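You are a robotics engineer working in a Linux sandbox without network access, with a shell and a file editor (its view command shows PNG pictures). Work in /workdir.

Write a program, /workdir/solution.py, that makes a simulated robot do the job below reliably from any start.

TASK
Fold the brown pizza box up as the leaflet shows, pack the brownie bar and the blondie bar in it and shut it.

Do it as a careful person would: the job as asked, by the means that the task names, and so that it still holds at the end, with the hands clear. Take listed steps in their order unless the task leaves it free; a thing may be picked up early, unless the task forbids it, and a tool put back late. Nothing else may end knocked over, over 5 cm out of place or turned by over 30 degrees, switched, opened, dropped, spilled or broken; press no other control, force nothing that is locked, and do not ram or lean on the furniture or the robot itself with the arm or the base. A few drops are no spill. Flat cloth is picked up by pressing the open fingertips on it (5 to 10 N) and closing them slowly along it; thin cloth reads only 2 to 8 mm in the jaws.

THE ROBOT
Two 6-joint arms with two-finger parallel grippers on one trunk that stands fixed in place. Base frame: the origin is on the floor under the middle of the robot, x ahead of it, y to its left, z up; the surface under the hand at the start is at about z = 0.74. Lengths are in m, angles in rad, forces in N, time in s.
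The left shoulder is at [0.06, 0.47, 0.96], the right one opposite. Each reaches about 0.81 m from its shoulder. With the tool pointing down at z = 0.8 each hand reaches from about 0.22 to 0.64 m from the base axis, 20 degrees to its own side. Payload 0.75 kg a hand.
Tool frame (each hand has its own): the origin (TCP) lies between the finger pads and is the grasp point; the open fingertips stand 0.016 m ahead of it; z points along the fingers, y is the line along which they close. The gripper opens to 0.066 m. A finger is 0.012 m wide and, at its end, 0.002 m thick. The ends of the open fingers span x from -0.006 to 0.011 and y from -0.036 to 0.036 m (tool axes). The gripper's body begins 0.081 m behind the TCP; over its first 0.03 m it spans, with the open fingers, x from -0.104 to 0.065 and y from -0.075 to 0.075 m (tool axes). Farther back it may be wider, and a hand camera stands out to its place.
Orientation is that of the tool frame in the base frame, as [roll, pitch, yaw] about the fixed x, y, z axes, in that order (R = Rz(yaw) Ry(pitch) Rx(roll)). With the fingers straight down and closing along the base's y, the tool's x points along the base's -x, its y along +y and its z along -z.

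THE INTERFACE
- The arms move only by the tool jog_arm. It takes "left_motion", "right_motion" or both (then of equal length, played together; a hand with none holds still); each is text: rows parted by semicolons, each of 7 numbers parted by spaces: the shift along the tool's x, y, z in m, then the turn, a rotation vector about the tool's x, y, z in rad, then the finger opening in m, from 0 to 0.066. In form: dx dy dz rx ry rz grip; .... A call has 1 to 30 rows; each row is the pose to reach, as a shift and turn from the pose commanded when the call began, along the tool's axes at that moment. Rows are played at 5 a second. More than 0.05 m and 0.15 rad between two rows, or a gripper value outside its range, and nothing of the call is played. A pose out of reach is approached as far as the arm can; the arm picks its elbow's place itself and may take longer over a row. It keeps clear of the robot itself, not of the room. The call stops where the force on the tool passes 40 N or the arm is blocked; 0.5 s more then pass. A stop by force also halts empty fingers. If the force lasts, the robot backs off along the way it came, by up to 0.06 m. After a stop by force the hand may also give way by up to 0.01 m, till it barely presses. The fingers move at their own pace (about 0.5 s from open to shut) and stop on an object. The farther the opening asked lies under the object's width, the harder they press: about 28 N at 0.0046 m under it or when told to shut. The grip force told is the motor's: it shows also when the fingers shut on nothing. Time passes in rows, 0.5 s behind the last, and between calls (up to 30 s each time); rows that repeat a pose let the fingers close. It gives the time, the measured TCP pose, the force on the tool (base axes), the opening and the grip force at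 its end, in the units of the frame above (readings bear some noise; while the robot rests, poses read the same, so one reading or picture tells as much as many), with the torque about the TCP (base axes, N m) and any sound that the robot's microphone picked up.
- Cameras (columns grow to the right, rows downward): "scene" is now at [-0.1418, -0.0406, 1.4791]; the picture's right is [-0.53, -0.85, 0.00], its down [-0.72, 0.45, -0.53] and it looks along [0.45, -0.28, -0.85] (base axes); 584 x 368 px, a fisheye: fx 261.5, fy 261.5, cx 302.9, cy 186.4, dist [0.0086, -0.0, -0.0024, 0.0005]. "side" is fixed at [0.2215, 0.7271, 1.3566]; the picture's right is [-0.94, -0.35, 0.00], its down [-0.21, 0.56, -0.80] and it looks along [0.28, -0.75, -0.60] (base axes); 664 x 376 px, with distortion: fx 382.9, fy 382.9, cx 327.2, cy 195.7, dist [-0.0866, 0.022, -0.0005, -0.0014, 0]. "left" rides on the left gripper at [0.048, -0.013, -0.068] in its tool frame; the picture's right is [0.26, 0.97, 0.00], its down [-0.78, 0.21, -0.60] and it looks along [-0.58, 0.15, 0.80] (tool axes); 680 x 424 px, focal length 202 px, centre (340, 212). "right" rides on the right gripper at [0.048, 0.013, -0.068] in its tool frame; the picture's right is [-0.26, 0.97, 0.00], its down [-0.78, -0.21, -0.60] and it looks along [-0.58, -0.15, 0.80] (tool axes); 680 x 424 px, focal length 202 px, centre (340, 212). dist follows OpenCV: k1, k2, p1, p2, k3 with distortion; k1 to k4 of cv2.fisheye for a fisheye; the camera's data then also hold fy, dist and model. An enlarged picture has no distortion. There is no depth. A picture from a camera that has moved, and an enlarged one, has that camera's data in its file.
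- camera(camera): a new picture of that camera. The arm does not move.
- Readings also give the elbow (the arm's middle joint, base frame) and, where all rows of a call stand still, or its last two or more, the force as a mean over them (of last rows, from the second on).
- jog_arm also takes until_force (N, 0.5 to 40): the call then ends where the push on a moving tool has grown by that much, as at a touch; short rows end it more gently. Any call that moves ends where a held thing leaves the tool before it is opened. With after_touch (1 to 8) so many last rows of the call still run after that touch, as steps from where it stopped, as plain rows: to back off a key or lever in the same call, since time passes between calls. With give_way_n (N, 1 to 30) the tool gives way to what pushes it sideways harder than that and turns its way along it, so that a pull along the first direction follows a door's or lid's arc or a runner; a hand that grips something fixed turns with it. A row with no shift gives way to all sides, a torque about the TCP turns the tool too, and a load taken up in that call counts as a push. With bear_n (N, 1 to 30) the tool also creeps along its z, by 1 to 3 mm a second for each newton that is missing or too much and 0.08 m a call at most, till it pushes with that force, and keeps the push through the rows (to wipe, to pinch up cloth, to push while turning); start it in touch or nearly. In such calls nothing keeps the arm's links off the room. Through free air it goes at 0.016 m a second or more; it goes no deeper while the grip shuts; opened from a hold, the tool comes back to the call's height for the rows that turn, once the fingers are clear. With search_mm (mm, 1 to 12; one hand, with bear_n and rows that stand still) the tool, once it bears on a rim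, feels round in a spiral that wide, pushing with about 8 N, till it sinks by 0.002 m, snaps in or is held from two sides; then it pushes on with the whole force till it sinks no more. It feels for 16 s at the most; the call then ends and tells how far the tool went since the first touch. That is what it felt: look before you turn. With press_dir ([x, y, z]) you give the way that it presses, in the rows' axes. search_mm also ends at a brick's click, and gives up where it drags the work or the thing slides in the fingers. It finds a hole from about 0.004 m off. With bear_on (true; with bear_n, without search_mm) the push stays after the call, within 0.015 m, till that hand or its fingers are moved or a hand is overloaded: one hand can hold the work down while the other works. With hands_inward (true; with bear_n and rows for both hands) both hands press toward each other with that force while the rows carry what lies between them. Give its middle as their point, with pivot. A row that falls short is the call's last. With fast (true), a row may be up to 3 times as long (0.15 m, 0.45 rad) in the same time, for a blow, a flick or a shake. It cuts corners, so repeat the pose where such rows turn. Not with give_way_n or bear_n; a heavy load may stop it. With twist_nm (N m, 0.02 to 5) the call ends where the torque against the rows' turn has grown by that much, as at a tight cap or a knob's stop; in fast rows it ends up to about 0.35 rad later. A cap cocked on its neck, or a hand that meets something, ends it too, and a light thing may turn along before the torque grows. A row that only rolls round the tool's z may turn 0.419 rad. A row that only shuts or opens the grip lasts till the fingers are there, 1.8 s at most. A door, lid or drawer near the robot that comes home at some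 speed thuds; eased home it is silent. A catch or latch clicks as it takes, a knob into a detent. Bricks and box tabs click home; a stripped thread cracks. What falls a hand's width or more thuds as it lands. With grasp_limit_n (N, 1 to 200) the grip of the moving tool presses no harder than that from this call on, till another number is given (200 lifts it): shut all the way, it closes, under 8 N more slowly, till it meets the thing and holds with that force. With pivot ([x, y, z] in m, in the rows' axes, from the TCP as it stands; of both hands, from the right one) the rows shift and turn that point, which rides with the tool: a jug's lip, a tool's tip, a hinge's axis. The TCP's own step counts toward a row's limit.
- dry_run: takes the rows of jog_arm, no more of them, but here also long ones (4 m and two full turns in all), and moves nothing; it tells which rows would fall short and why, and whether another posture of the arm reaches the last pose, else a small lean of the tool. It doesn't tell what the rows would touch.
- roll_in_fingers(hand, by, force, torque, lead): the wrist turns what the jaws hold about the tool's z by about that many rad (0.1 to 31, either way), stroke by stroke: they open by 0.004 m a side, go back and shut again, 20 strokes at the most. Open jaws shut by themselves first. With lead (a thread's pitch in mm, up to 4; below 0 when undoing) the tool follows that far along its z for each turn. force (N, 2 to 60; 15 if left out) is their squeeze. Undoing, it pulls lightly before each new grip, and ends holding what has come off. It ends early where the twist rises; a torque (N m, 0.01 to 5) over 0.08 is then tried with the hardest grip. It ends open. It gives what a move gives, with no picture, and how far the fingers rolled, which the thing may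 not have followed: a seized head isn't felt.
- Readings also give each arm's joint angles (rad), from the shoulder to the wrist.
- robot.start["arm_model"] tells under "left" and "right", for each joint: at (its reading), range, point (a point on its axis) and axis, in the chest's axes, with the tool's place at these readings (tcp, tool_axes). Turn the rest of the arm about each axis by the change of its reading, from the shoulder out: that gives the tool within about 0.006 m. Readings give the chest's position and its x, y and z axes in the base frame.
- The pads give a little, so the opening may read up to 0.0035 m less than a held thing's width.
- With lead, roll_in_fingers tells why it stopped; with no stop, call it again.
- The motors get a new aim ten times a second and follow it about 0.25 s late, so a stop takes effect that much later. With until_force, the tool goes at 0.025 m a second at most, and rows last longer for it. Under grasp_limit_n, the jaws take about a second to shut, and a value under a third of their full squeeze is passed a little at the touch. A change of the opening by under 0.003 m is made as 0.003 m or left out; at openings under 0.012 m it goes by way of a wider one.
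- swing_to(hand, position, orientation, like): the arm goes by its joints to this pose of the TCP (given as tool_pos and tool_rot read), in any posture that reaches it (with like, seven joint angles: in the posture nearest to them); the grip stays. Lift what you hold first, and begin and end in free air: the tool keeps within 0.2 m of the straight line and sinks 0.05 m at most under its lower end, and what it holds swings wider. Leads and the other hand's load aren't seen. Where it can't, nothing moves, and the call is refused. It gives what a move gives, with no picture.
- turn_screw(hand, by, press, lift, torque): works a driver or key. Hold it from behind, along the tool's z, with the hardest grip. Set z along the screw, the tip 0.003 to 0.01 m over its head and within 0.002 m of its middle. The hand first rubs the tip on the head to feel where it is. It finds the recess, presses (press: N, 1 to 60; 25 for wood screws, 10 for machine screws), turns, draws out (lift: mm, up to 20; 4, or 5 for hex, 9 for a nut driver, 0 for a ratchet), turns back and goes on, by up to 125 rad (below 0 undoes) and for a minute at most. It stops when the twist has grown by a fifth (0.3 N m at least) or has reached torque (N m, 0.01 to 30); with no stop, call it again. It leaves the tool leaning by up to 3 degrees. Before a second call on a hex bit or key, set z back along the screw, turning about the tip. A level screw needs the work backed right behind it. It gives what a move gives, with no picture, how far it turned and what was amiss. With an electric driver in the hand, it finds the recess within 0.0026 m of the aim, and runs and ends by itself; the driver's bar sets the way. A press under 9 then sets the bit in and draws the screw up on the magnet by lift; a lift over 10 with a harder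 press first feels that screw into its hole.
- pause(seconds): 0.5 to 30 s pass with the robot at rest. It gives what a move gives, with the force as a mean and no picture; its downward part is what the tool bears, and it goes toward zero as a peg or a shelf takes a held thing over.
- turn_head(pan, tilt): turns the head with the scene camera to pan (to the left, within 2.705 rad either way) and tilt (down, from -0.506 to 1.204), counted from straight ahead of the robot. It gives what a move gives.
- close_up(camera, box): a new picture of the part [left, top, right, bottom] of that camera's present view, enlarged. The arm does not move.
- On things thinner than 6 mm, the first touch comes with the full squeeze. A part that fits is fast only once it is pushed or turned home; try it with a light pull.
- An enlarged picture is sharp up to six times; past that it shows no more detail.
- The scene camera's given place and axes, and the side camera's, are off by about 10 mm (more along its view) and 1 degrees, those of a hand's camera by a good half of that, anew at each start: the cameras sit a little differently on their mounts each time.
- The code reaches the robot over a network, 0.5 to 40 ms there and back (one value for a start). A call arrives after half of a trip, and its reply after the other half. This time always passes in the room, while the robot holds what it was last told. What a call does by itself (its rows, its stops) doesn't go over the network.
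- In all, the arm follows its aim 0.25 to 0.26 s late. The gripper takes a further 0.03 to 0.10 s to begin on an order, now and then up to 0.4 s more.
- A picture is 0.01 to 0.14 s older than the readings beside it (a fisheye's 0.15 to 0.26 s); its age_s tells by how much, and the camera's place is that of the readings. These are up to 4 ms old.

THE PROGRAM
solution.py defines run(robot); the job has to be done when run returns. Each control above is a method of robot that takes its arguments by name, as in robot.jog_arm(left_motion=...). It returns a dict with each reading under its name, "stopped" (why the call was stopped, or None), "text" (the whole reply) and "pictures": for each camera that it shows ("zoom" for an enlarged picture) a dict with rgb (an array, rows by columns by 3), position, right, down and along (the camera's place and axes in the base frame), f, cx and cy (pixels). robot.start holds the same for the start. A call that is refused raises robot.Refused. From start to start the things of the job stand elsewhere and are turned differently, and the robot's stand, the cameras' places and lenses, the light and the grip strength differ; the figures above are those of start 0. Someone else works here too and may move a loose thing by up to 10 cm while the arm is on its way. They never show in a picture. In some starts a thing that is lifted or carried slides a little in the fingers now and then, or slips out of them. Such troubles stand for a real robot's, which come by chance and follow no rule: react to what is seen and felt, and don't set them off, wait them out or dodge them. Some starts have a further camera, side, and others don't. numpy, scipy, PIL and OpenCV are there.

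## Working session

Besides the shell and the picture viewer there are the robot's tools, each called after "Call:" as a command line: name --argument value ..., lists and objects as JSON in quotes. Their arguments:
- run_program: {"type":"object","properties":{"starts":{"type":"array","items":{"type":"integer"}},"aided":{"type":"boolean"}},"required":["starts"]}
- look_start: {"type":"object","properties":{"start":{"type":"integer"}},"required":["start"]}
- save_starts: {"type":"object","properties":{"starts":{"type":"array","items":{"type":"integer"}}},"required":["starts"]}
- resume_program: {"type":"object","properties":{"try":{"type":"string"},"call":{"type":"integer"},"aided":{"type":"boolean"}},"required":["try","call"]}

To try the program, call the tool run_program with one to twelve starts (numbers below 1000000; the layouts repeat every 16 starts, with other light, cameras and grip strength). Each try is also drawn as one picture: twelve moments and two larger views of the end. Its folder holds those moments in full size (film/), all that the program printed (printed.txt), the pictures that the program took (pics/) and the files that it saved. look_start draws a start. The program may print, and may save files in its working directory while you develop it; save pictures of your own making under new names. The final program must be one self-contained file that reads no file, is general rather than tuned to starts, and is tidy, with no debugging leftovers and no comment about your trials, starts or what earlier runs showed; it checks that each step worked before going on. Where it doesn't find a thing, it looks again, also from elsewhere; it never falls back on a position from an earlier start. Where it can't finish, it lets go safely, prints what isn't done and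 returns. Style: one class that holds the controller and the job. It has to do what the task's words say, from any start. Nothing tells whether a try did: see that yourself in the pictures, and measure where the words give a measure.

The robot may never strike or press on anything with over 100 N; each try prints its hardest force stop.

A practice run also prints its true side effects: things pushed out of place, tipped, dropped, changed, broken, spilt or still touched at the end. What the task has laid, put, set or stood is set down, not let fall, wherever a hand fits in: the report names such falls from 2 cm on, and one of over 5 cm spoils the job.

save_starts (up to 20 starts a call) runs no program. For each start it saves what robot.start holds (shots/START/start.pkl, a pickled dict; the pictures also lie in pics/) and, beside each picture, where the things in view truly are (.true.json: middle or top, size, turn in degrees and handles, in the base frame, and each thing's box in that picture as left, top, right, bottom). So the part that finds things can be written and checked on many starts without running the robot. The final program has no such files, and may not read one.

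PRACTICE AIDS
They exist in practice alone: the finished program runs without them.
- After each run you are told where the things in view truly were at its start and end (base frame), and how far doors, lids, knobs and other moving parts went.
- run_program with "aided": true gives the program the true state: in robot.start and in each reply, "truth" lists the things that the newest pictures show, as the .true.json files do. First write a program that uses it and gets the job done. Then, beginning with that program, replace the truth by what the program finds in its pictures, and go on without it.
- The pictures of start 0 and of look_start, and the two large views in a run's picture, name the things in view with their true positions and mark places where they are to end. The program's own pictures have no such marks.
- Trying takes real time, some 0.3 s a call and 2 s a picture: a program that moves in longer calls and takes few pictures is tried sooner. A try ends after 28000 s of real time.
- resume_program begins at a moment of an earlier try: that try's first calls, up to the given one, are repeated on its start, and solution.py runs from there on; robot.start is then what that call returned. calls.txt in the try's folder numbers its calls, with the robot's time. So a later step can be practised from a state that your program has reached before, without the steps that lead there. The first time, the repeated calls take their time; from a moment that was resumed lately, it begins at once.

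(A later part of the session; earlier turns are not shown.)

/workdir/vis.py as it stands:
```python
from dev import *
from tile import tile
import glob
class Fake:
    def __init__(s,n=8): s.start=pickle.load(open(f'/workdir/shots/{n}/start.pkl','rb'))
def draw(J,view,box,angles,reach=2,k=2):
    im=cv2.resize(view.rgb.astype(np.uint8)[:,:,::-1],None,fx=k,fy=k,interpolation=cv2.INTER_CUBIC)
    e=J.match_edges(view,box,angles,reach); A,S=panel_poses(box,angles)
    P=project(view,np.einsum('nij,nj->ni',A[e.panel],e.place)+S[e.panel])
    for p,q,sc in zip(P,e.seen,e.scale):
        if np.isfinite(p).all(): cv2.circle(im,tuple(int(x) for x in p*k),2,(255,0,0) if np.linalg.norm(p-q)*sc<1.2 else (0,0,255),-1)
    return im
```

```bash
cd /workdir && sed -n 1300,1671p job.py
```

```text
            self.raise_back()
        if self.angles['back'] < 15:
            raise Setback('the back wall did not come up')

    def hold_floor(self):
        """Holds the box down while its lid is worked on, unless the bars weigh it down."""
        if not self.packed:
            self.hold(self.right, 0, -20, (-0.1, -0.35), force=21, closing=V)

    def fold_lid_part(self, name, peak):
        self.hold_floor()
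        if name == 'flap':
            self.pinch_fold(self.left, name, (0, 355), -V, -U, peak)
        else:
            sign = SIDES[name.split()[0]]
            if self.angles[name] < 28:
                self.pinch_fold(self.left, name, (122 * sign, 297), -V + 0.12 * sign * U, sign * U, 100, 0.5)
            if self.angles[name] > 28:
                self.pinch_fold(self.left, name, (125 * sign, 299), -V - (0.3 * sign + 0.04) * U, sign * U, peak, 12)

    def fold_lid(self):
        self.drag(LID_WORK, 30)
        for which in SIDES:
            self.bend(which + ' wing', 91, 154, self.fold_lid_part)
        self.bend('flap', 60, 115, self.fold_lid_part)
        self.park(*self.arms)

    # --------------------------------------------------------------- packing

    def in_box(self, place):
        """A place and turn on the table as a point and axes in the box's frame."""
        origin, frame = self.box_frame()
        return (np.array([*place[:2], TABLE]) - origin) @ frame, turn(Z, place[2] - self.box[2])

    def spot_bar(self, name):
        """Finds a bar with the scene camera."""
        for view in self.scene_views():
            if (place := self.find_bar(view, name, WALL_WORK, 600, 4)) is not None:
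                return place
        raise Setback(f'the {name} bar is nowhere to be seen')

    def box_distance(self, places, boxes):
        """How far places on the table are from the box as it slides through those poses."""
        points = np.column_stack([places.reshape(-1, 2), np.full(places.size // 2, TABLE)])
        poses = [panel_poses(box, self.angles) for box in boxes]
        covered = np.any([first_panel(pose, 1e6 * Z, points)[0] >= 0 for pose in poses], 0)
        edges = cKDTree(np.vstack([edge_points(pose)[:, :2] for pose in poses]))
        return edges.query(places)[0] * ~covered.reshape(places.shape[:-1])

    def bare_table(self, top):
        """Where a view from above shows the bare table, leaving a margin round the leaflet's bluer paper."""
        pale = (top.light > 0.55) & (top.yellow + top.red < 0.21)
        tint = cv2.blur(top.yellow, (5, 5))
        paper = cv2.erode(np.uint8(pale & (tint < np.median(tint[pale]) - 0.04)), np.ones((3, 3)))
        return pale & (cv2.distanceTransform(1 - paper, cv2.DIST_L2, 5) > 50 / top.cell)

    def free_places(self, place, boxes):
        """Roomy places for a bar on the bare table, clear of the box; first those that the nearer arm reaches best."""
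        top = self.from_above(self.overview, 0, WALL_WORK, 400, 4)
        own = (abs((top.places - place[:2]) @ turn(Z, place[2])[:2, :2]) < BAR[:2] / 2 + 20).all(2)
        free = (own | self.bare_table(top)) & (self.box_distance(top.places, boxes) > 24)
        room = cv2.distanceTransform(np.uint8(np.pad(free, 1)), cv2.DIST_L2, 5)[1:-1, 1:-1] * top.cell
        reach = top.places - (60, 470 * np.sign(place[1]))
        room = np.min([sample(room, (top.places + step * unit(reach) - top.places[0, 0]) / top.cell + 0.5)
                       for step in (-42, 0, 42)], 0)
        worth = np.minimum(room, 52) - 0.02 * np.linalg.norm(top.places - place[:2], axis=2)
        goals = np.dstack([top.places, np.degrees(np.arctan2(reach[..., 1], reach[..., 0]))])
        bands = [(room > 38) & (np.linalg.norm(reach, axis=2) < limit) for limit in range(570, 700, 20)]
        return [goals[band][worth[band].argmax()] for band in bands if band.any()]

    def comfortable(self, arm, point, axes):
        """Whether a hand can come down to a pose with a bent arm and wrist, clear of the robot's plate."""
        origin, frame = self.box_frame()
        point, axes = origin + frame @ (point - axes @ TIP), frame @ axes
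        corners = point + HAND @ axes.T
        postures = np.array([inverse(point + up * Z, axes, arm.sign, UPRIGHT) for up in (0, 75)])
        return ((postures > JOINT_LOW + (0.1, 0.1, 0.24, 0.1, 2.05, 0.15)).all() and (postures < JOINT_HIGH - 0.08).all()
                and ((corners[:, 0] > PLATE[0] + 15) | (corners[:, 2] > PLATE[1] + 8)).all())

    def plan_move(self, place, goals, steepest):
        """The most upright way to take a bar to one of the goals: the arm, its tool's axes in the bar's
        frame at either end, and the goal. None if there is no way."""
        leans = itertools.product((9, 0, 18, -9, -18, *range(22, steepest + 1, 4)), (0, 6, -6, 12, -12, 16, -16),
                                  (0, 4, -4, 8, -8, 12, -12))
        leans = sorted(leans, key=lambda lean: abs(lean[0] - 5) + 4 * abs(lean[1]) + 1.5 * abs(lean[2]))
        point, axes = self.in_box(place)
        for goal, (along, *asides), arm in itertools.product(goals, leans, (self.right, self.left)):
            first, last = (tool_axes((sin(along), sin(aside), -cos(along)), V) for aside in asides)
            end, end_axes = self.in_box(goal)
            for take in (first, turn(Z, 180) @ first):
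                if self.comfortable(arm, point + 8 * Z, axes @ take) and self.comfortable(arm, end + 8 * Z, end_axes @ last):
                    return SimpleNamespace(arm=arm, take=take, put=last, goal=goal)
        return None

    def holds_bar(self, arm):
        return arm is self.carrier and 37 < self.opening(arm) < 57 and self.reading[arm.name + '_grip_force'] > 1.5

    def pick_bar(self, name, place, planner):
        """Grips a bar gently across its middle and lifts it; returns the planner's way of moving it."""
        height, arm = 80, None
        for _ in range(12):
            if height > 40:
                plan = planner(place)
                if not plan:
                    raise Setback(f'the {name} bar is out of reach')
                if arm and arm is not plan.arm:
                    self.park(arm)
            point, axes = self.in_box(place)
            self.travel(plan.arm, point + height * Z, axes @ plan.take, grip=OPEN, height=height if arm is plan.arm else 90)
            arm = plan.arm
            self.settle(arm)
            seen = self.find_bar(self.hand_view(arm), name, place, 180, 1.5)
            if seen is None:
                place, height, arm = self.spot_bar(name), 80, None
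                continue
            change = seen - place
            change[2] = (change[2] + 90) % 180 - 90
            place = place + change
            if np.linalg.norm(change) > (40 if height > 40 else 10):
                height = 80
            elif height > 40:
                height = 36
            elif self.grip_bar(arm, place, plan.take):
                return plan
            else:
                height = 80
        raise Setback(f'the {name} bar could not be picked up')

    def grip_bar(self, arm, place, grasp):
        point, axes = self.in_box(place)
        self.line(arm, point + 30 * Z, axes @ grasp)
        self.line(arm, point + max(8, 36 * abs(grasp[2, 1])) * Z, step=8)
        self.settle(arm)
        self.limit_grip(arm, 4)
        self.carrier = arm
        self.line(arm, grip=0)
        self.line(arm, rows=6)
        self.play()
        self.note(f"gripped {self.reading[arm.name + '_grip_width']} {self.reading[arm.name + '_grip_force']}", arm, TIP, point)
        if self.holds_bar(arm):
            self.line(arm, point + 30 * Z, step=6)
            self.play()
        if not self.holds_bar(arm):
            self.line(arm, grip=OPEN, rows=3)
        return self.holds_bar(arm)

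    def move_bar(self, name, place, planner):
        """Takes a bar to where the planner says; returns where it is then seen and whether it slipped on the way."""
        plan = self.pick_bar(name, place, planner)
        arm, (point, axes) = plan.arm, self.in_box(plan.goal)
        self.travel(arm, point + 70 * Z, axes @ plan.put, height=75)
        self.settle(arm, tries=1)
        if self.holds_bar(arm):
            self.line(arm, point + 24 * Z, step=12)
            self.settle(arm, tries=1)
        slipped = not self.holds_bar(arm)
        if not slipped:
            self.line(arm, point + (8 + 15 * abs(plan.put[1, 2])) * Z, step=4)
            self.line(arm, rows=2)
            self.play()
            self.note('down', arm, TIP, point)
            self.line(arm, grip=61, rows=4)
            self.line(arm, rows=2)
        self.rise(arm, 80)
        self.limit_grip(arm, 200)
        self.carrier = None
        self.line(arm, grip=OPEN)
        self.settle(arm, tries=1)
        if self.lies_inside(plan.goal):
            self.locate(arm)
        seen = self.find_bar(self.hand_view(arm), name, plan.goal, 150, 1.5)
        self.park(arm)
        return self.spot_bar(name) if seen is None else seen, slipped

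    def clear_table(self):
        """Moves a bar aside if it lies where the blank is to be folded."""
        boxes = np.linspace(self.box, WALL_WORK, 6)
        outline = np.array(list(itertools.product(np.linspace(-0.5, 0.5, 5), repeat=2))) * BAR[:2]
        for name in BARS:
            place, slipped = self.spot_bar(name), False
            for attempt in itertools.count():
                gap = self.box_distance(place[:2] + outline @ turn(Z, place[2])[:2, :2].T, boxes).min()
                self.note(f'gap {gap:.0f}')
                if gap > 5 and not slipped:
                    break
                if attempt == 4:
                    raise Setback(f'the {name} bar is in the way')
                place, slipped = self.move_bar(name, place, lambda start: self.plan_move(start, self.free_places(start, boxes), 46))

    def lies_inside(self, place):
        point, axes = self.in_box(place)
        return (abs(point[:2]) + abs(axes[:2, :2]) @ BAR[:2] / 2 < 80).all()

    def plan_packing(self, place, slots):
        """A way for a bar to a free slot in the box or, if it lies too far off for that, to a nearer place."""
        free = [v for v in slots if all(abs(v - taken) > 55 for taken in self.packed.values())]
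        return (self.plan_move(place, [self.box + turn(Z, self.box[2]) @ (0, v, 0) for v in free], 26)
                or self.plan_move(place, self.free_places(place, [self.box]), 46))

    def pack_bar(self, name, slots):
        """Sets a bar down in the box. If it slips from the fingers, it is taken up again, wherever it lands."""
        place, slipped = self.spot_bar(name), False
        for attempt in itertools.count():
            if self.lies_inside(place) and not slipped:
                break
            if attempt == 5:
                raise Setback(f'the {name} bar is not in the box')
            place, slipped = self.move_bar(name, place, lambda start: self.plan_packing(start, slots))
        self.note(f'packed {self.in_box(place)[0]} {place[2] - self.box[2]:.0f}')
        self.packed[name] = self.in_box(place)[0][1]

    def pack(self):
        """Packs the first bar into the slot that the second need not be carried over."""
        self.look()
        self.drag(LID_WORK, 30)
        second = self.in_box(self.spot_bar(BARS[1]))[0]
        slots = sorted((-30, 42), key=lambda v: -abs(v - second[1]))
        for name in BARS:
            if name not in self.packed:
                self.pack_bar(name, slots)

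    # -------------------------------------------------------------- shutting

    def behind_lid(self, along, back, lid):
        point, axes = self.on_panel('lid', (0, 146.7 + along), {'back': back, 'lid': lid})
        return point - 3 * axes[:, 2]

    def swing_lid(self):
        """Pushes the lid over from behind until its wings are in, while the right hand stops the box."""
        arm, stop = self.left, self.right
        back, lid = self.angles['back'], self.angles['lid']
        way = BENT_SWING if lid > 18 else FRESH_SWING
        states = [state for state in way if sum(state[1:]) > back + lid] or way[-1:]
        edge = self.behind_lid(182, back, lid)
        tilt = np.interp(edge[2], (25, 55), (40, 55))
        if back + lid < 45:
            approach = np.maximum(edge + [(0, 40, 30), (0, 14, -30), (0, -12, -24)], (-np.inf, -np.inf, tilt - 35))
        else:
            outward = sin(back + lid) * V - cos(back + lid) * Z
            approach = self.behind_lid(states[0][0], back, lid) + np.outer((45, 25, 8), outward)
        steep, axes = (self.facing(arm, -V * sin(angle) - Z * cos(angle), U) for angle in (tilt, 55))
        self.travel(arm, approach[0], steep, grip=0)
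        self.line(arm, approach[1])
        self.travel(stop, np.array([0, -125.0, 60]), self.facing(stop, V * sin(52) - Z * cos(52), U), grip=OPEN)
        self.settle(arm, stop, tries=1)
        self.line(stop, np.array([0, -110.0, 26]))
        self.line(stop, np.array([0, -98.0, 26]), step=4)
        self.line(arm, approach[2])
        for state in states:
            self.line(arm, self.behind_lid(*state), axes, step=10 if state[2] < 50 else 6)
            if state[2] == 45:
                self.line(arm, rows=2)
                self.play()
                self.note('wings', arm, TIP, self.behind_lid(*state))
                if (self.pose(arm, TIP)[0] - self.behind_lid(*state)) @ unit(V + Z) > 8:
                    raise Setback('the wings did not go in')
        self.play()
        self.angles.update(back=90.0, lid=64.0)

    def straddle(self, lid, flap, above=0):
        """The right hand's pose with one fingertip on the lid and the other on its flap."""
        spots = (self.on_panel(name, (0, v), {'lid': lid, 'flap': flap}) for name, v in (('lid', 294), ('flap', 357)))
        return self.astride(*(point - axes[:, 2] + above * Z for point, axes in spots))

    def tuck_flap(self):
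        """The right jaws take the lid over, squeeze its flap in and bring both down, while the left hand
        backs the box."""
        stop, arm, flap = self.left, self.right, self.angles['flap']
        self.line(arm, np.array([0, -135.0, 45]))
        self.line(arm, np.array([0, -135.0, 130]))
        self.line(arm, **self.straddle(64, flap, 35))
        self.settle(arm, tries=1)
        self.line(arm, **self.straddle(64, flap, 8), step=10)
        self.line(arm, **self.straddle(68, flap + 4), step=5)
        self.play()
        self.note('landed', arm, TIP, self.straddle(68, flap + 4)['point'])
        for point in ((0, 50, 105), (0, 125, 70), (0, 115, 38)):
            self.line(stop, np.array(point), step=14)
        self.settle(stop, tries=1)
        self.line(stop, np.array([0, 96.5, 38]), force=-1.5 * V, step=4)
        self.play()
        self.note('backed', stop)
        for state in ((68, 85), (69, 100), (71, 111), (75, 113), (81, 110)):
            self.line(arm, **self.straddle(*state), force=1.5 * V, rows=3)
        self.play()
        self.note('tucked', arm, TIP, self.straddle(*state)['point'])
        for lid, tilt, grip in ((82, 20, 42), (82, 8, OPEN), (86, 8, OPEN), (90, 8, OPEN)):
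            way = cos(tilt) * V + sin(tilt) * Z
            point = self.behind_lid(148, 90, lid) - 2 * Z - way * grip / 2
            self.line(arm, point, self.facing(arm, np.cross(way, U), way), grip=grip, rows=3)
        self.settle(arm, tries=3)
        self.call('pause', seconds=4)
        self.note('pressed', arm, TIP, point)
        self.line(stop, rows=4)
        self.line(stop, np.array([0, 130.0, 50]), step=6)
        self.line(stop, np.array([0, 200.0, 100]))
        self.play()
        self.line(arm, point + 25 * Z, step=6)
        self.line(arm, np.array([0, -170.0, 170]))
        self.park(stop)
        self.angles.update(back=88.0, lid=92.0, flap=88.0)

    def shut(self):
        if self.angles['back'] + self.angles['lid'] < 120:
            self.fold_lid()
        self.swing_lid()
        self.tuck_flap()
        views, back = self.look(LID_STATES), self.angles['back']
        ajar, level = (sum(self.cover(view, panel_poses(self.box, {**self.angles, 'lid': slope - back})) for view in views)
                       for slope in (172, 180))
        self.note(f'ajar {ajar - level:.0f}')
        if back + self.angles['lid'] < 170 or ajar > level:
            raise Setback('the lid does not stay shut')

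    # --------------------------------------------------------------- the job

    def prepare(self):
        """Finds the blank, makes room for it and brings it within easy reach of both arms."""
        self.survey(90)
        self.calibrate()
        self.clear_table()
        start = self.box
        self.drag(WALL_WORK, 14)
        if np.linalg.norm(self.box[:2] - start[:2]) > 100:
            self.park(*self.arms)
            self.calibrate()

    def stages(self):
        """The job in the leaflet's order: what is done, by which method, and in which states that may leave the folds."""
        def either(part, high):
            return [sweep(f'{which} {part}', 0, high) for which in SIDES]

        flap = sweep('flap', 0, 70)
        return [('finding the box', self.prepare, []),
                ('raising the side walls', self.raise_sides, either('side', 85)),
                ('folding the front ears in', self.fold_front_ears, either('front ear', 80)),
                ('locking the front wall', self.lock_front, [[LOCKED, *FRONT_STATES[1:]]]),
                ('folding the back ears in', self.fold_back_ears, either('back ear', 86)),
                ('raising the back wall', self.raise_lid, [AJAR_STATES]),
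                ('folding the wings and the flap in', self.fold_lid, [LID_STATES[-4:], *either('wing', 92), flap]),
                ('packing the bars', self.pack, [LID_STATES[-4:]]),
                ('shutting the lid', self.shut, [LID_STATES, [{'flap': 62}, {'flap': 88}]])]

    def persist(self, step, unknowns):
        """Does a stage. After a setback the hands draw back, the box is found anew and the stage goes on."""
        for attempt in range(5):
            try:
                if attempt:
                    self.withdraw()
                if attempt and unknowns:
                    self.find_anew(*unknowns)
                return step()
            except (Setback, self.robot.Refused) as trouble:
                self.note(f'SETBACK {trouble}')
                last = trouble
        raise Setback(last)

    def run(self, first=0):
        stages = self.stages()
        for number, (_, step, unknowns) in enumerate(stages):
            if number < first:  # dev
                continue  # dev
            try:
                self.persist(step, unknowns)
                self.save(f'stage{number}')
            except Setback as trouble:
                print(f'Not done ({trouble}):', ', '.join(what for what, _, _ in stages[number:]))
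                break
        try:
            self.withdraw()
        except (Setback, self.robot.Refused) as trouble:
            print(f'The hands could not be parked ({trouble}).')
```

```bash
cd /workdir && cat fv.py && cat lg.py && ls runs/066_start65 | head -80 && sed -n 1,200p runs/066_start65/log.txt | grep -n "" | sed -n 1,5p | cut -c1-300
```

```text
"""fv.py RUN:n ... : views of a fit dump with overlay (blue good edges); T=1 starts from the truth"""
from vis import *
def load(f):
    d=pickle.load(open(f,'rb'))
    for v in d['views']: v.rgb=np.float32(v.rgb)
    return d
def setup(d):
    J=PizzaBoxPacker(Fake(0)); J.box=d['est']; J.angles=dict(d['est_angles']); J.locked=d['locked']; return J
def overlay(J,v,box,angles,k=1.5):
    im=cv2.resize(np.uint8(np.clip(v.rgb*220,0,255))[:,:,::-1],None,fx=k,fy=k,interpolation=cv2.INTER_CUBIC)
    poses=panel_poses(box,angles); e=J.match_edges(v,poses,2)
    for p in project(v,edge_points(poses)):
        if np.isfinite(p).all() and abs(p).max()<3000: cv2.circle(im,tuple(int(x) for x in p*k),1,(0,0,255),-1)
    for p,m in zip(project(v,e.points),e.misses):
        if abs(m)<1.2: cv2.circle(im,tuple(int(x) for x in p*k),2,(255,0,0),-1)
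    return im
if __name__=='__main__':
    ims=[]
    for a in sys.argv[1:]:
        r,n=a.split(':'); d=load(f'runs/{r}/fit{int(n):03d}.pkl'); J=setup(d); A=d['angles']
        if os.environ.get('T'): J.angles.update(A); d['choices']=()
        f=J.interpret(d['views'],d['choices'],d['slack'])
        print(a,f.good,f.expected,round(f.cover),round(f.score),d['box']-f.box,' '.join(f'{SHORT(k)}:{f.angles[k]:.0f}/{A[k]:.0f}' for k in A if abs(f.angles[k]-A[k])>3))
        ims+=[overlay(J,v,f.box,f.angles) for v in f.views]
    tile(ims,cols=2,w=900,h=540)
"""lg.py RUNGLOB [first-last stage]: compact log; fits only where a fold is off by >9 deg or unsure"""
import sys,re,glob
lo,hi=(map(int,sys.argv[2].split('-')) if len(sys.argv)>2 else (0,9))
quiet=len(sys.argv)>3
for d in sorted(glob.glob('/workdir/runs/'+sys.argv[1]+'*')):
    print('==',d.split('/')[-1]); st=0
    for l in open(d+'/log.txt'):
        l=re.sub(r'\s+',' ',l.strip()); l=l.replace('[ ','[').replace('. ',' ').replace('.]',']').replace(' ]',']')
        if l.startswith('CHECKPOINT'):
            st=int(l.split()[1][5:])+1
            if lo<=st-1<=hi: print(l)
            continue
        if not lo<=st<=hi: continue
        if re.match(r'\d+ of \d+|level|lag|true-seen|\[',l): continue
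        if l.startswith('fit#'):
            bad=[m for m in re.findall(r'(\w+):(-?\d+)/(-?\d+)',l) if abs(int(m[1])-int(m[2]))>9]
            if not bad and 'UNSURE' not in l: continue
            l=' '.join(l.split()[:3])+(' UNSURE ' if 'UNSURE' in l else ' ')+' '.join(f'{a}:{b}/{c}' for a,b,c in bad)
        elif quiet and not re.match('SETBACK|STOPPED|LEAFLET|Not done|Trace|The |.*Error',l): continue
        print(' ',re.sub(r' BOX \[.*?\]','',l)[:150])
calls.txt
film
film.png
fit057.pkl
fit063.pkl
fit070.pkl
fit076.pkl
fit083.pkl
fit088.pkl
fit096.pkl
fit102.pkl
fit110.pkl
fit114.pkl
fit120.pkl
fit123.pkl
fit129.pkl
fit132.pkl
fit139.pkl
fit146.pkl
fit152.pkl
fit175.pkl
fit182.pkl
fit188.pkl
fit196.pkl
fit202.pkl
fit218.pkl
fit221.pkl
fit229.pkl
fit232.pkl
fit239.pkl
fit242.pkl
fit249.pkl
fit252.pkl
fit259.pkl
fit267.pkl
fit270.pkl
fit275.pkl
fit278.pkl
fit283.pkl
fit286.pkl
fit291.pkl
fit294.pkl
fit299.pkl
fit302.pkl
fit307.pkl
fit310.pkl
fit315.pkl
fit325.pkl
fit351.pkl
fit376.pkl
fit403.pkl
log.txt
pics
printed.txt
solution.py
stage0.pkl
stage1.pkl
stage2.pkl
stage3.pkl
stage4.pkl
stage5.pkl
stage6.pkl
stage7.pkl
stage8.pkl
1:box 0.92 [434.  40.  12.]  BOX [32.  30.   8.1]
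2:353 of 361 (0, 0, 0)  BOX [ 0.  -2.   0.1]
3:239 of 265 (0, 0, 0)  BOX [ 1.3 -2.1 -4.1]
4:236 of 259 (0, 0, 0)  BOX [-0.4 -8.2 -4. ]
5:300 of 348 (0, 0, 0)  BOX [ 2.  -9.7 -2.6]
```

```bash
cd /workdir && cat dev.py
```

```text
"""dev harness: truth, checkpoints"""
import pickle,sys,time,os,traceback
from job import *
np.set_printoptions(precision=1,suppress=True,linewidth=220)
def nm(n):
    n=n.replace('brown pizza box ','').replace('left','near').replace('right','far').replace('lid wing','wing').replace('lid flap','flap')
    return {'front wall':'front','wall top':'top','inner wall':'inner','back wall':'back'}.get(n,n)
SHORT=lambda n:''.join(w[0] for w in n.split()).upper() if ' ' in n else n
def where():
    f=sys._getframe(1); names=[]
    while f: names.append(f.f_code.co_name); f=f.f_back
    return '/'.join([n for n in names if n not in('note_lean','solve','queue','line','play','settle','call','jog_arm','travel','swing','rise','warn','persist','run','bend','hover') and n[0] not in '_<'][:2])
class Dev(PizzaBoxPacker):
    d=np.zeros(3)
    def __init__(s,robot,state=None):
        s.mock=(type(robot).__name__=='Mock'); s.n=0; s.truth={}; s.shots=[]; s.shown={}
        super().__init__(robot); s.absorb(robot.start)
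        if state:
            s.__dict__.update(pickle.load(open('/workdir/runs/'+state+'.pkl','rb'))); s.shown={}; s.absorb(robot.start); s.mock=(type(robot).__name__=='Mock')
            if s.mock:
                for a in s.arms: robot.put(a.name,a.sent)
                s.reading=robot.st
            s.n0=s.n
    def resync(s):
        for a in s.arms: a.aim=s.joints(a); a.sent=a.aim-JOINT_SAG; a.force=NONE; a.grip=1000*s.reading[a.name+'_grip_width']
        if not s.mock: s.angles.update(s.true_angles())
    def absorb(s,r):
        for t in r.get('truth') or []: s.truth[nm(t['name'])]=t
    def call(s,control,**a):
        s.n+=1; r=super().call(control,**a); s.absorb(r)
        if r.get('stopped'): print('STOPPED',s.n,where(),r['stopped'][:90])
        if not s.mock:
            if control=='jog_arm':
                for a_ in s.arms:
                    F=np.array(r[a_.name+'_force'])
                    if np.linalg.norm(F)>33: print('HIGH',s.n,where(),a_.name,F.round(),a_.force.round())
            if (L:=s.truth.get('leaflet')):
                c=np.array([*L['centre'][:2],L['yaw']/200])
                if abs(c-s.__dict__.setdefault('leaf',c)).max()>.002: print('LEAFLET moved',s.n,where(),(c-s.leaf)*1000); s.leaf=c
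            for l in r.get('text','').split('\n'):
                if 'lick' in l or 'thud' in l: print('SOUND',s.n,l[:100])
        if control=='jog_arm' and ('short' in r.get('text','') or 'clear' in r.get('text','')): print('TEXT',[l for l in r['text'].split('\n') if 'short' in l or 'clear' in l])
        return r
    def save(s,name):
        print('CHECKPOINT',name,'call',s.n,'t',s.reading['clock'],'cpu',round(time.process_time()),flush=True)
        pickle.dump({k:v for k,v in s.__dict__.items() if k not in('robot','reading','shots')},open(name+'.pkl','wb'))
    def true_box(s):
        t=s.truth['brown pizza box']; y=t['yaw']; a=None
        for n in('back','front'):
            if n in s.truth and a is None:
                ax=s.truth[n]['axis']; a=np.degrees(np.arctan2(ax[1],ax[0])); a=(a+90)%180-90
        y=y+90*np.round((a-y)/90)
        if abs(a-y)<.6: y=a
        return np.array([t['centre'][0]*1000,t['centre'][1]*1000,y])
    def true_angles(s): return {n:s.truth[n]['now'] for n in PANELS if n in s.truth and 'now' in s.truth[n]}
    def fit(s,views,box,angles,*a):
        if s.mock: return SimpleNamespace(views=views,box=s.box,angles=s.angles,good=200,expected=200,share=1,score=1,cover=0)
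        return super().fit(views,box,angles,*a)
    def box_view(s): return s.overview if s.mock else super().box_view()
    def queue(s,arm,joints,grip,force):
        super().queue(arm,joints,grip,NONE if s.mock else force); arm.force=force
        if s.mock and not s.__dict__.get('quick'):
            from mock import cloud
            from scipy.spatial import cKDTree
            G=np.stack(np.meshgrid(np.arange(-142,143,6.),np.arange(-204,376,6.),[0.]),-1).reshape(-1,3); k=blank_panel(G).astype(int)-1; G,k=G[k>=0],k[k>=0]
            A,S=panel_poses(s.box,s.angles); P=np.einsum('nij,nj->ni',A[k],G)+S[k]
            d,i=cKDTree(P).query(cloud(joints+arm.offsets,arm.sign,grip,False)); j=d.argmin()
            if d[j]<6: print('WARN box',arm.name,list(PANELS)[k[i[j]]].replace(' ','_'),round(d[j]),where())
    def find_bar(s,view,name,*a):
        t=s.truth.get(name+' bar'); tr=t and np.array([*np.array(t['centre'][:2])*1000,t['yaw']])
        if s.mock:
            B=s.__dict__.setdefault('mbars',{})
            if a[1]==150: B[name]=a[0]; print('WARN moved',name,a[0],s.robot.calls)
            return B.get(name,tr)
        p=super().find_bar(view,name,*a)
        if t and p is not None and abs(tr-p).max()>8: print('   true-seen',tr-p)
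        return p
    def holds_bar(s,arm): return (s.mock and sys._getframe(1).f_code.co_name!='withdraw') or super().holds_bar(arm)
    def opening(s,arm): return 5 if s.mock and sys._getframe(1).f_code.co_name=='roll_inner_wall' else super().opening(arm)
    def find_fingers(s,*a):
        if not s.mock: return super().find_fingers(*a)
    def adjust(s,*a):
        if s.mock: return 0
        return super().adjust(*a)
    def calibrate(s):
        super().calibrate()
        for arm in s.arms: print('  ',np.degrees(arm.offsets),arm.mount[:3],np.degrees(arm.mount[3:]))
    def find_box(s,view,turns,state):
        if s.mock: return SimpleNamespace(score=1,share=1,place=s.true_box() if turns==90 else s.box)
        return super().find_box(view,turns,state)
    def free_places(s,*a):
        if not s.mock: return super().free_places(*a)
        top=s.from_above
        def clean(*b):
            t=top(*b); x,y=np.moveaxis(t.places,-1,0); on=(x+y>250)&(x-y<872+(s.robot.n!=9)*100) if s.robot.n in(3,9,14) else (y>-500)&(x>230)
            t.light=1.*on; t.yellow=t.red=0*t.light
            for n in BARS:
                p=s.find_bar(None,n,0,0); t.light[(abs((t.places-p[:2])@turn(Z,p[2])[:2,:2])<BAR[:2]/2+6).all(-1)]=0
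            return t
        s.from_above=clean; r=super().free_places(*a); del s.from_above; return r
    def interpret(s,views,choices,slack):
        if s.mock and choices:
            f=sys._getframe(3); f=f.f_back if f.f_code.co_name=='hover' else f; who=f.f_code.co_name; k=next(iter(choices[0][0])); n=f.f_locals.get('attempt',0)
            s.angles.update({'pry':{k if k!='front' else 'inner':25*n},'crease_side':{k:85},'raise_front':{'front':50},
                'pry_lid':{'flap':26*n,'lid':7*n},'raise_back':dict(back=30,lid=8,flap=0)}.get(who,choices[0][0]))
        return super().interpret(views,choices,slack)
    def note_lean(s,arm,m):
        d=np.degrees(np.linalg.norm(m[3:])/30); k=(arm.name,where()); L=s.__dict__.setdefault('leans',{})
        if d>L.get(k,0)+3: L[k]=d; print('WARN lean',arm.name,round(d),round(np.linalg.norm(m[:3]),1),where())
    def note_fit(s,views,fit,choices,slack):
        if s.mock: return
        small=[SimpleNamespace(**{**vars(v),'rgb':np.float16(v.rgb)}) for v in views]
        pickle.dump(dict(views=small,choices=choices,slack=slack,locked=s.locked,box=s.truth and s.true_box(),angles=s.true_angles(),est=s.box.copy(),est_angles=dict(s.angles),who=where()),open(f'fit{s.n:03d}.pkl','wb'))
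        o=[f'  fit#{s.n} {sys._getframe(3).f_code.co_name} {fit.good}/{fit.expected}','' if fit.share>=.5 else 'UNSURE','dbox',fit.box-s.box]
        if s.truth:
            A=s.true_angles(); o+=['true-fit',s.true_box()-fit.box,' '.join(f'{SHORT(k)}:{fit.angles[k]:.0f}/{A[k]:.0f}' for k in A if abs(fit.angles[k]-A[k])>2.5 or abs(fit.angles[k]-s.angles[k])>4)]
        else: o+=[' '.join(f'{SHORT(k)}:{v:.0f}' for k,v in fit.angles.items() if abs(v-s.angles[k])>4)]
        print(*o,flush=True)
    def note(s,tag,arm=None,tip=TIP,goal=None):
        o=[tag]
        if arm is not None:
            p=s.pose(arm,tip)[0]; o+=[p] if goal is None else ['err',p-goal]
        if s.truth:
            A=s.true_angles(); o.append(' '.join(f'{SHORT(k)}={v:.0f}' for k,v in A.items() if abs(v-s.shown.get(k,0))>1.5))
            s.shown.update({k:v for k,v in A.items() if abs(v-s.shown.get(k,0))>1.5})
            d=s.true_box()-s.box
            if abs(d-s.d).max()>1.0: o+=['BOX',d]; s.d=d
            if s.truth['brown pizza box'].get('tilt'): o+=['TILT',s.truth['brown pizza box']['tilt']]
        print(*o,flush=True)
def logged(robot,f):
    if type(robot).__name__=='Mock': return f()
    import contextlib
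    with open('log.txt','w',buffering=1) as o,contextlib.redirect_stdout(o):
        try: f()
        except Exception: traceback.print_exc(file=o); raise
    L=open('log.txt').read().split('\n'); print(sum('SETBACK' in l for l in L),'setbacks',*[l for l in L if 'Not done' in l])
```

```bash
cd /workdir; awk '/CHECKPOINT stage3/,/CHECKPOINT stage4/' runs/066_start65/log.txt | cut -c1-330; grep -n "fit#1[0-9][0-9]" runs/066_start65/log.txt | cut -c1-140; python3 fv.py 066_start65:182 066_start65:188
```

```text
CHECKPOINT stage3 call 175 t 343.8 cpu 21
TEXT ['left hand out of reach, approached as far as the arm can: row 3 (row 3: the arm is stretched; short by 0.008 m and 0.052 rad)']
TEXT ['left hand out of reach, approached as far as the arm can: row 3 (row 3: joint 2 at its end (1 is at the shoulder); short by 0.005 m and 0.087 rad)']
  fit#182 hover 324/332  dbox [-0.  -1.4  0.2] true-fit [10.5 -4.9 -0.3] NBE:0/-4
TEXT ['left hand out of reach, approached as far as the arm can: row 22 (row 22: joint 6 at its end (1 is at the shoulder); short by 0.011 m and 0.105 rad)']
TEXT ['left hand out of reach, approached as far as the arm can: row 2 (row 2: joint 6 at its end (1 is at the shoulder); short by 0.008 m and 0.087 rad)']
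peak err [-32.2   8.8  23.9]  BOX [10.5 -4.9 -0.3]
  fit#188 pinch_fold 414/435  dbox [-1.2  2.2  0.3] true-fit [11.6 -6.1 -0.7] NBE:86/-4
  fit#196 hover 606/674  dbox [-0.6 -4.5  0.7] true-fit [11.3 -1.8 -0.3] NBE:85/-4
peak err [6.1 3.3 3. ] top=89 inner=92 FBE=151 BOX [12.1 -1.1 -0.8]
  fit#202 pinch_fold 543/590  dbox [ 3.6  2.9 -0.7] true-fit [ 9.4 -5.  -0.7] FBE:88/88 NBE:85/-4
CHECKPOINT stage4 call 203 t 409.0 cpu 22
54:  fit#102 hover 720/788  dbox [-2.7 -3.2 -0.4] true-fit [10.2 -5.5 -0.5] 
57:  fit#110 crease_side 696/766  dbox [1.8 0.  0.5] true-fit [10.1 -5.2 -0.4] NS:85/85 NFE:0/-4 NBE:0/-4
59:  fit#114 hover 570/628  dbox [ 0.8 -4.1 -0. ] true-fit [ 9.7 -1.3 -0.4] NFE:0/-4 NBE:0/-4
61:  fit#120 pinch_fold 639/721  dbox [ 0.2  2.9 -0. ] true-fit [ 9.5 -2.4 -0.4] NFE:78/78 NBE:0/-4
62:  fit#123 hover 699/849  dbox [0.1 4.  0.1] true-fit [ 9.2 -6.1 -0.5] NBE:0/-4
64:  fit#129 pinch_fold 650/735  dbox [ 1.4 -3.2  0.1] true-fit [ 8.4 -3.5 -0.5] FFE:79/78 NBE:0/-4
66:  fit#132 pry 579/642  dbox [0.2 0.3 0. ] true-fit [ 7.8 -3.7 -0.6] top:-8/1 inner:11/-0 NBE:0/-4
74:  fit#139 pry 580/670  dbox [2.1 0.  0.8] true-fit [ 7.1 -4.  -0.2] front:3/0 top:4/1 inner:3/25 NBE:0/-4
81:  fit#146 pry 581/685  dbox [-1.4 -1.1 -0.4] true-fit [ 8.  -3.2 -0.4] top:-0/1 inner:30/26 FS:75/74 NBE:0/-4
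83:  fit#152 raise_front 666/707  dbox [-1.7  0.5  0.1] true-fit [ 8.5 -3.6 -0.5] front:44/44 inner:26/26 NS:80/80 NBE:0/-4
96:  fit#175 lock_front 322/324  dbox [2.4 3.8 0.8] true-fit [10.4 -3.3 -0.2] front:89/90 top:88/90 inner:92/89 FS:89/89 FFE:91/90 NS:90/89 
100:  fit#182 hover 324/332  dbox [-0.  -1.4  0.2] true-fit [10.5 -4.9 -0.3] NBE:0/-4
104:  fit#188 pinch_fold 414/435  dbox [-1.2  2.2  0.3] true-fit [11.6 -6.1 -0.7] NBE:86/-4
105:  fit#196 hover 606/674  dbox [-0.6 -4.5  0.7] true-fit [11.3 -1.8 -0.3] NBE:85/-4
066_start65:182 324 332 665 507 [10.5 -4.9 -0.3] NBE:0/-4
066_start65:188 417 432 1306 876 [11.8 -6.2 -0.6] 
```

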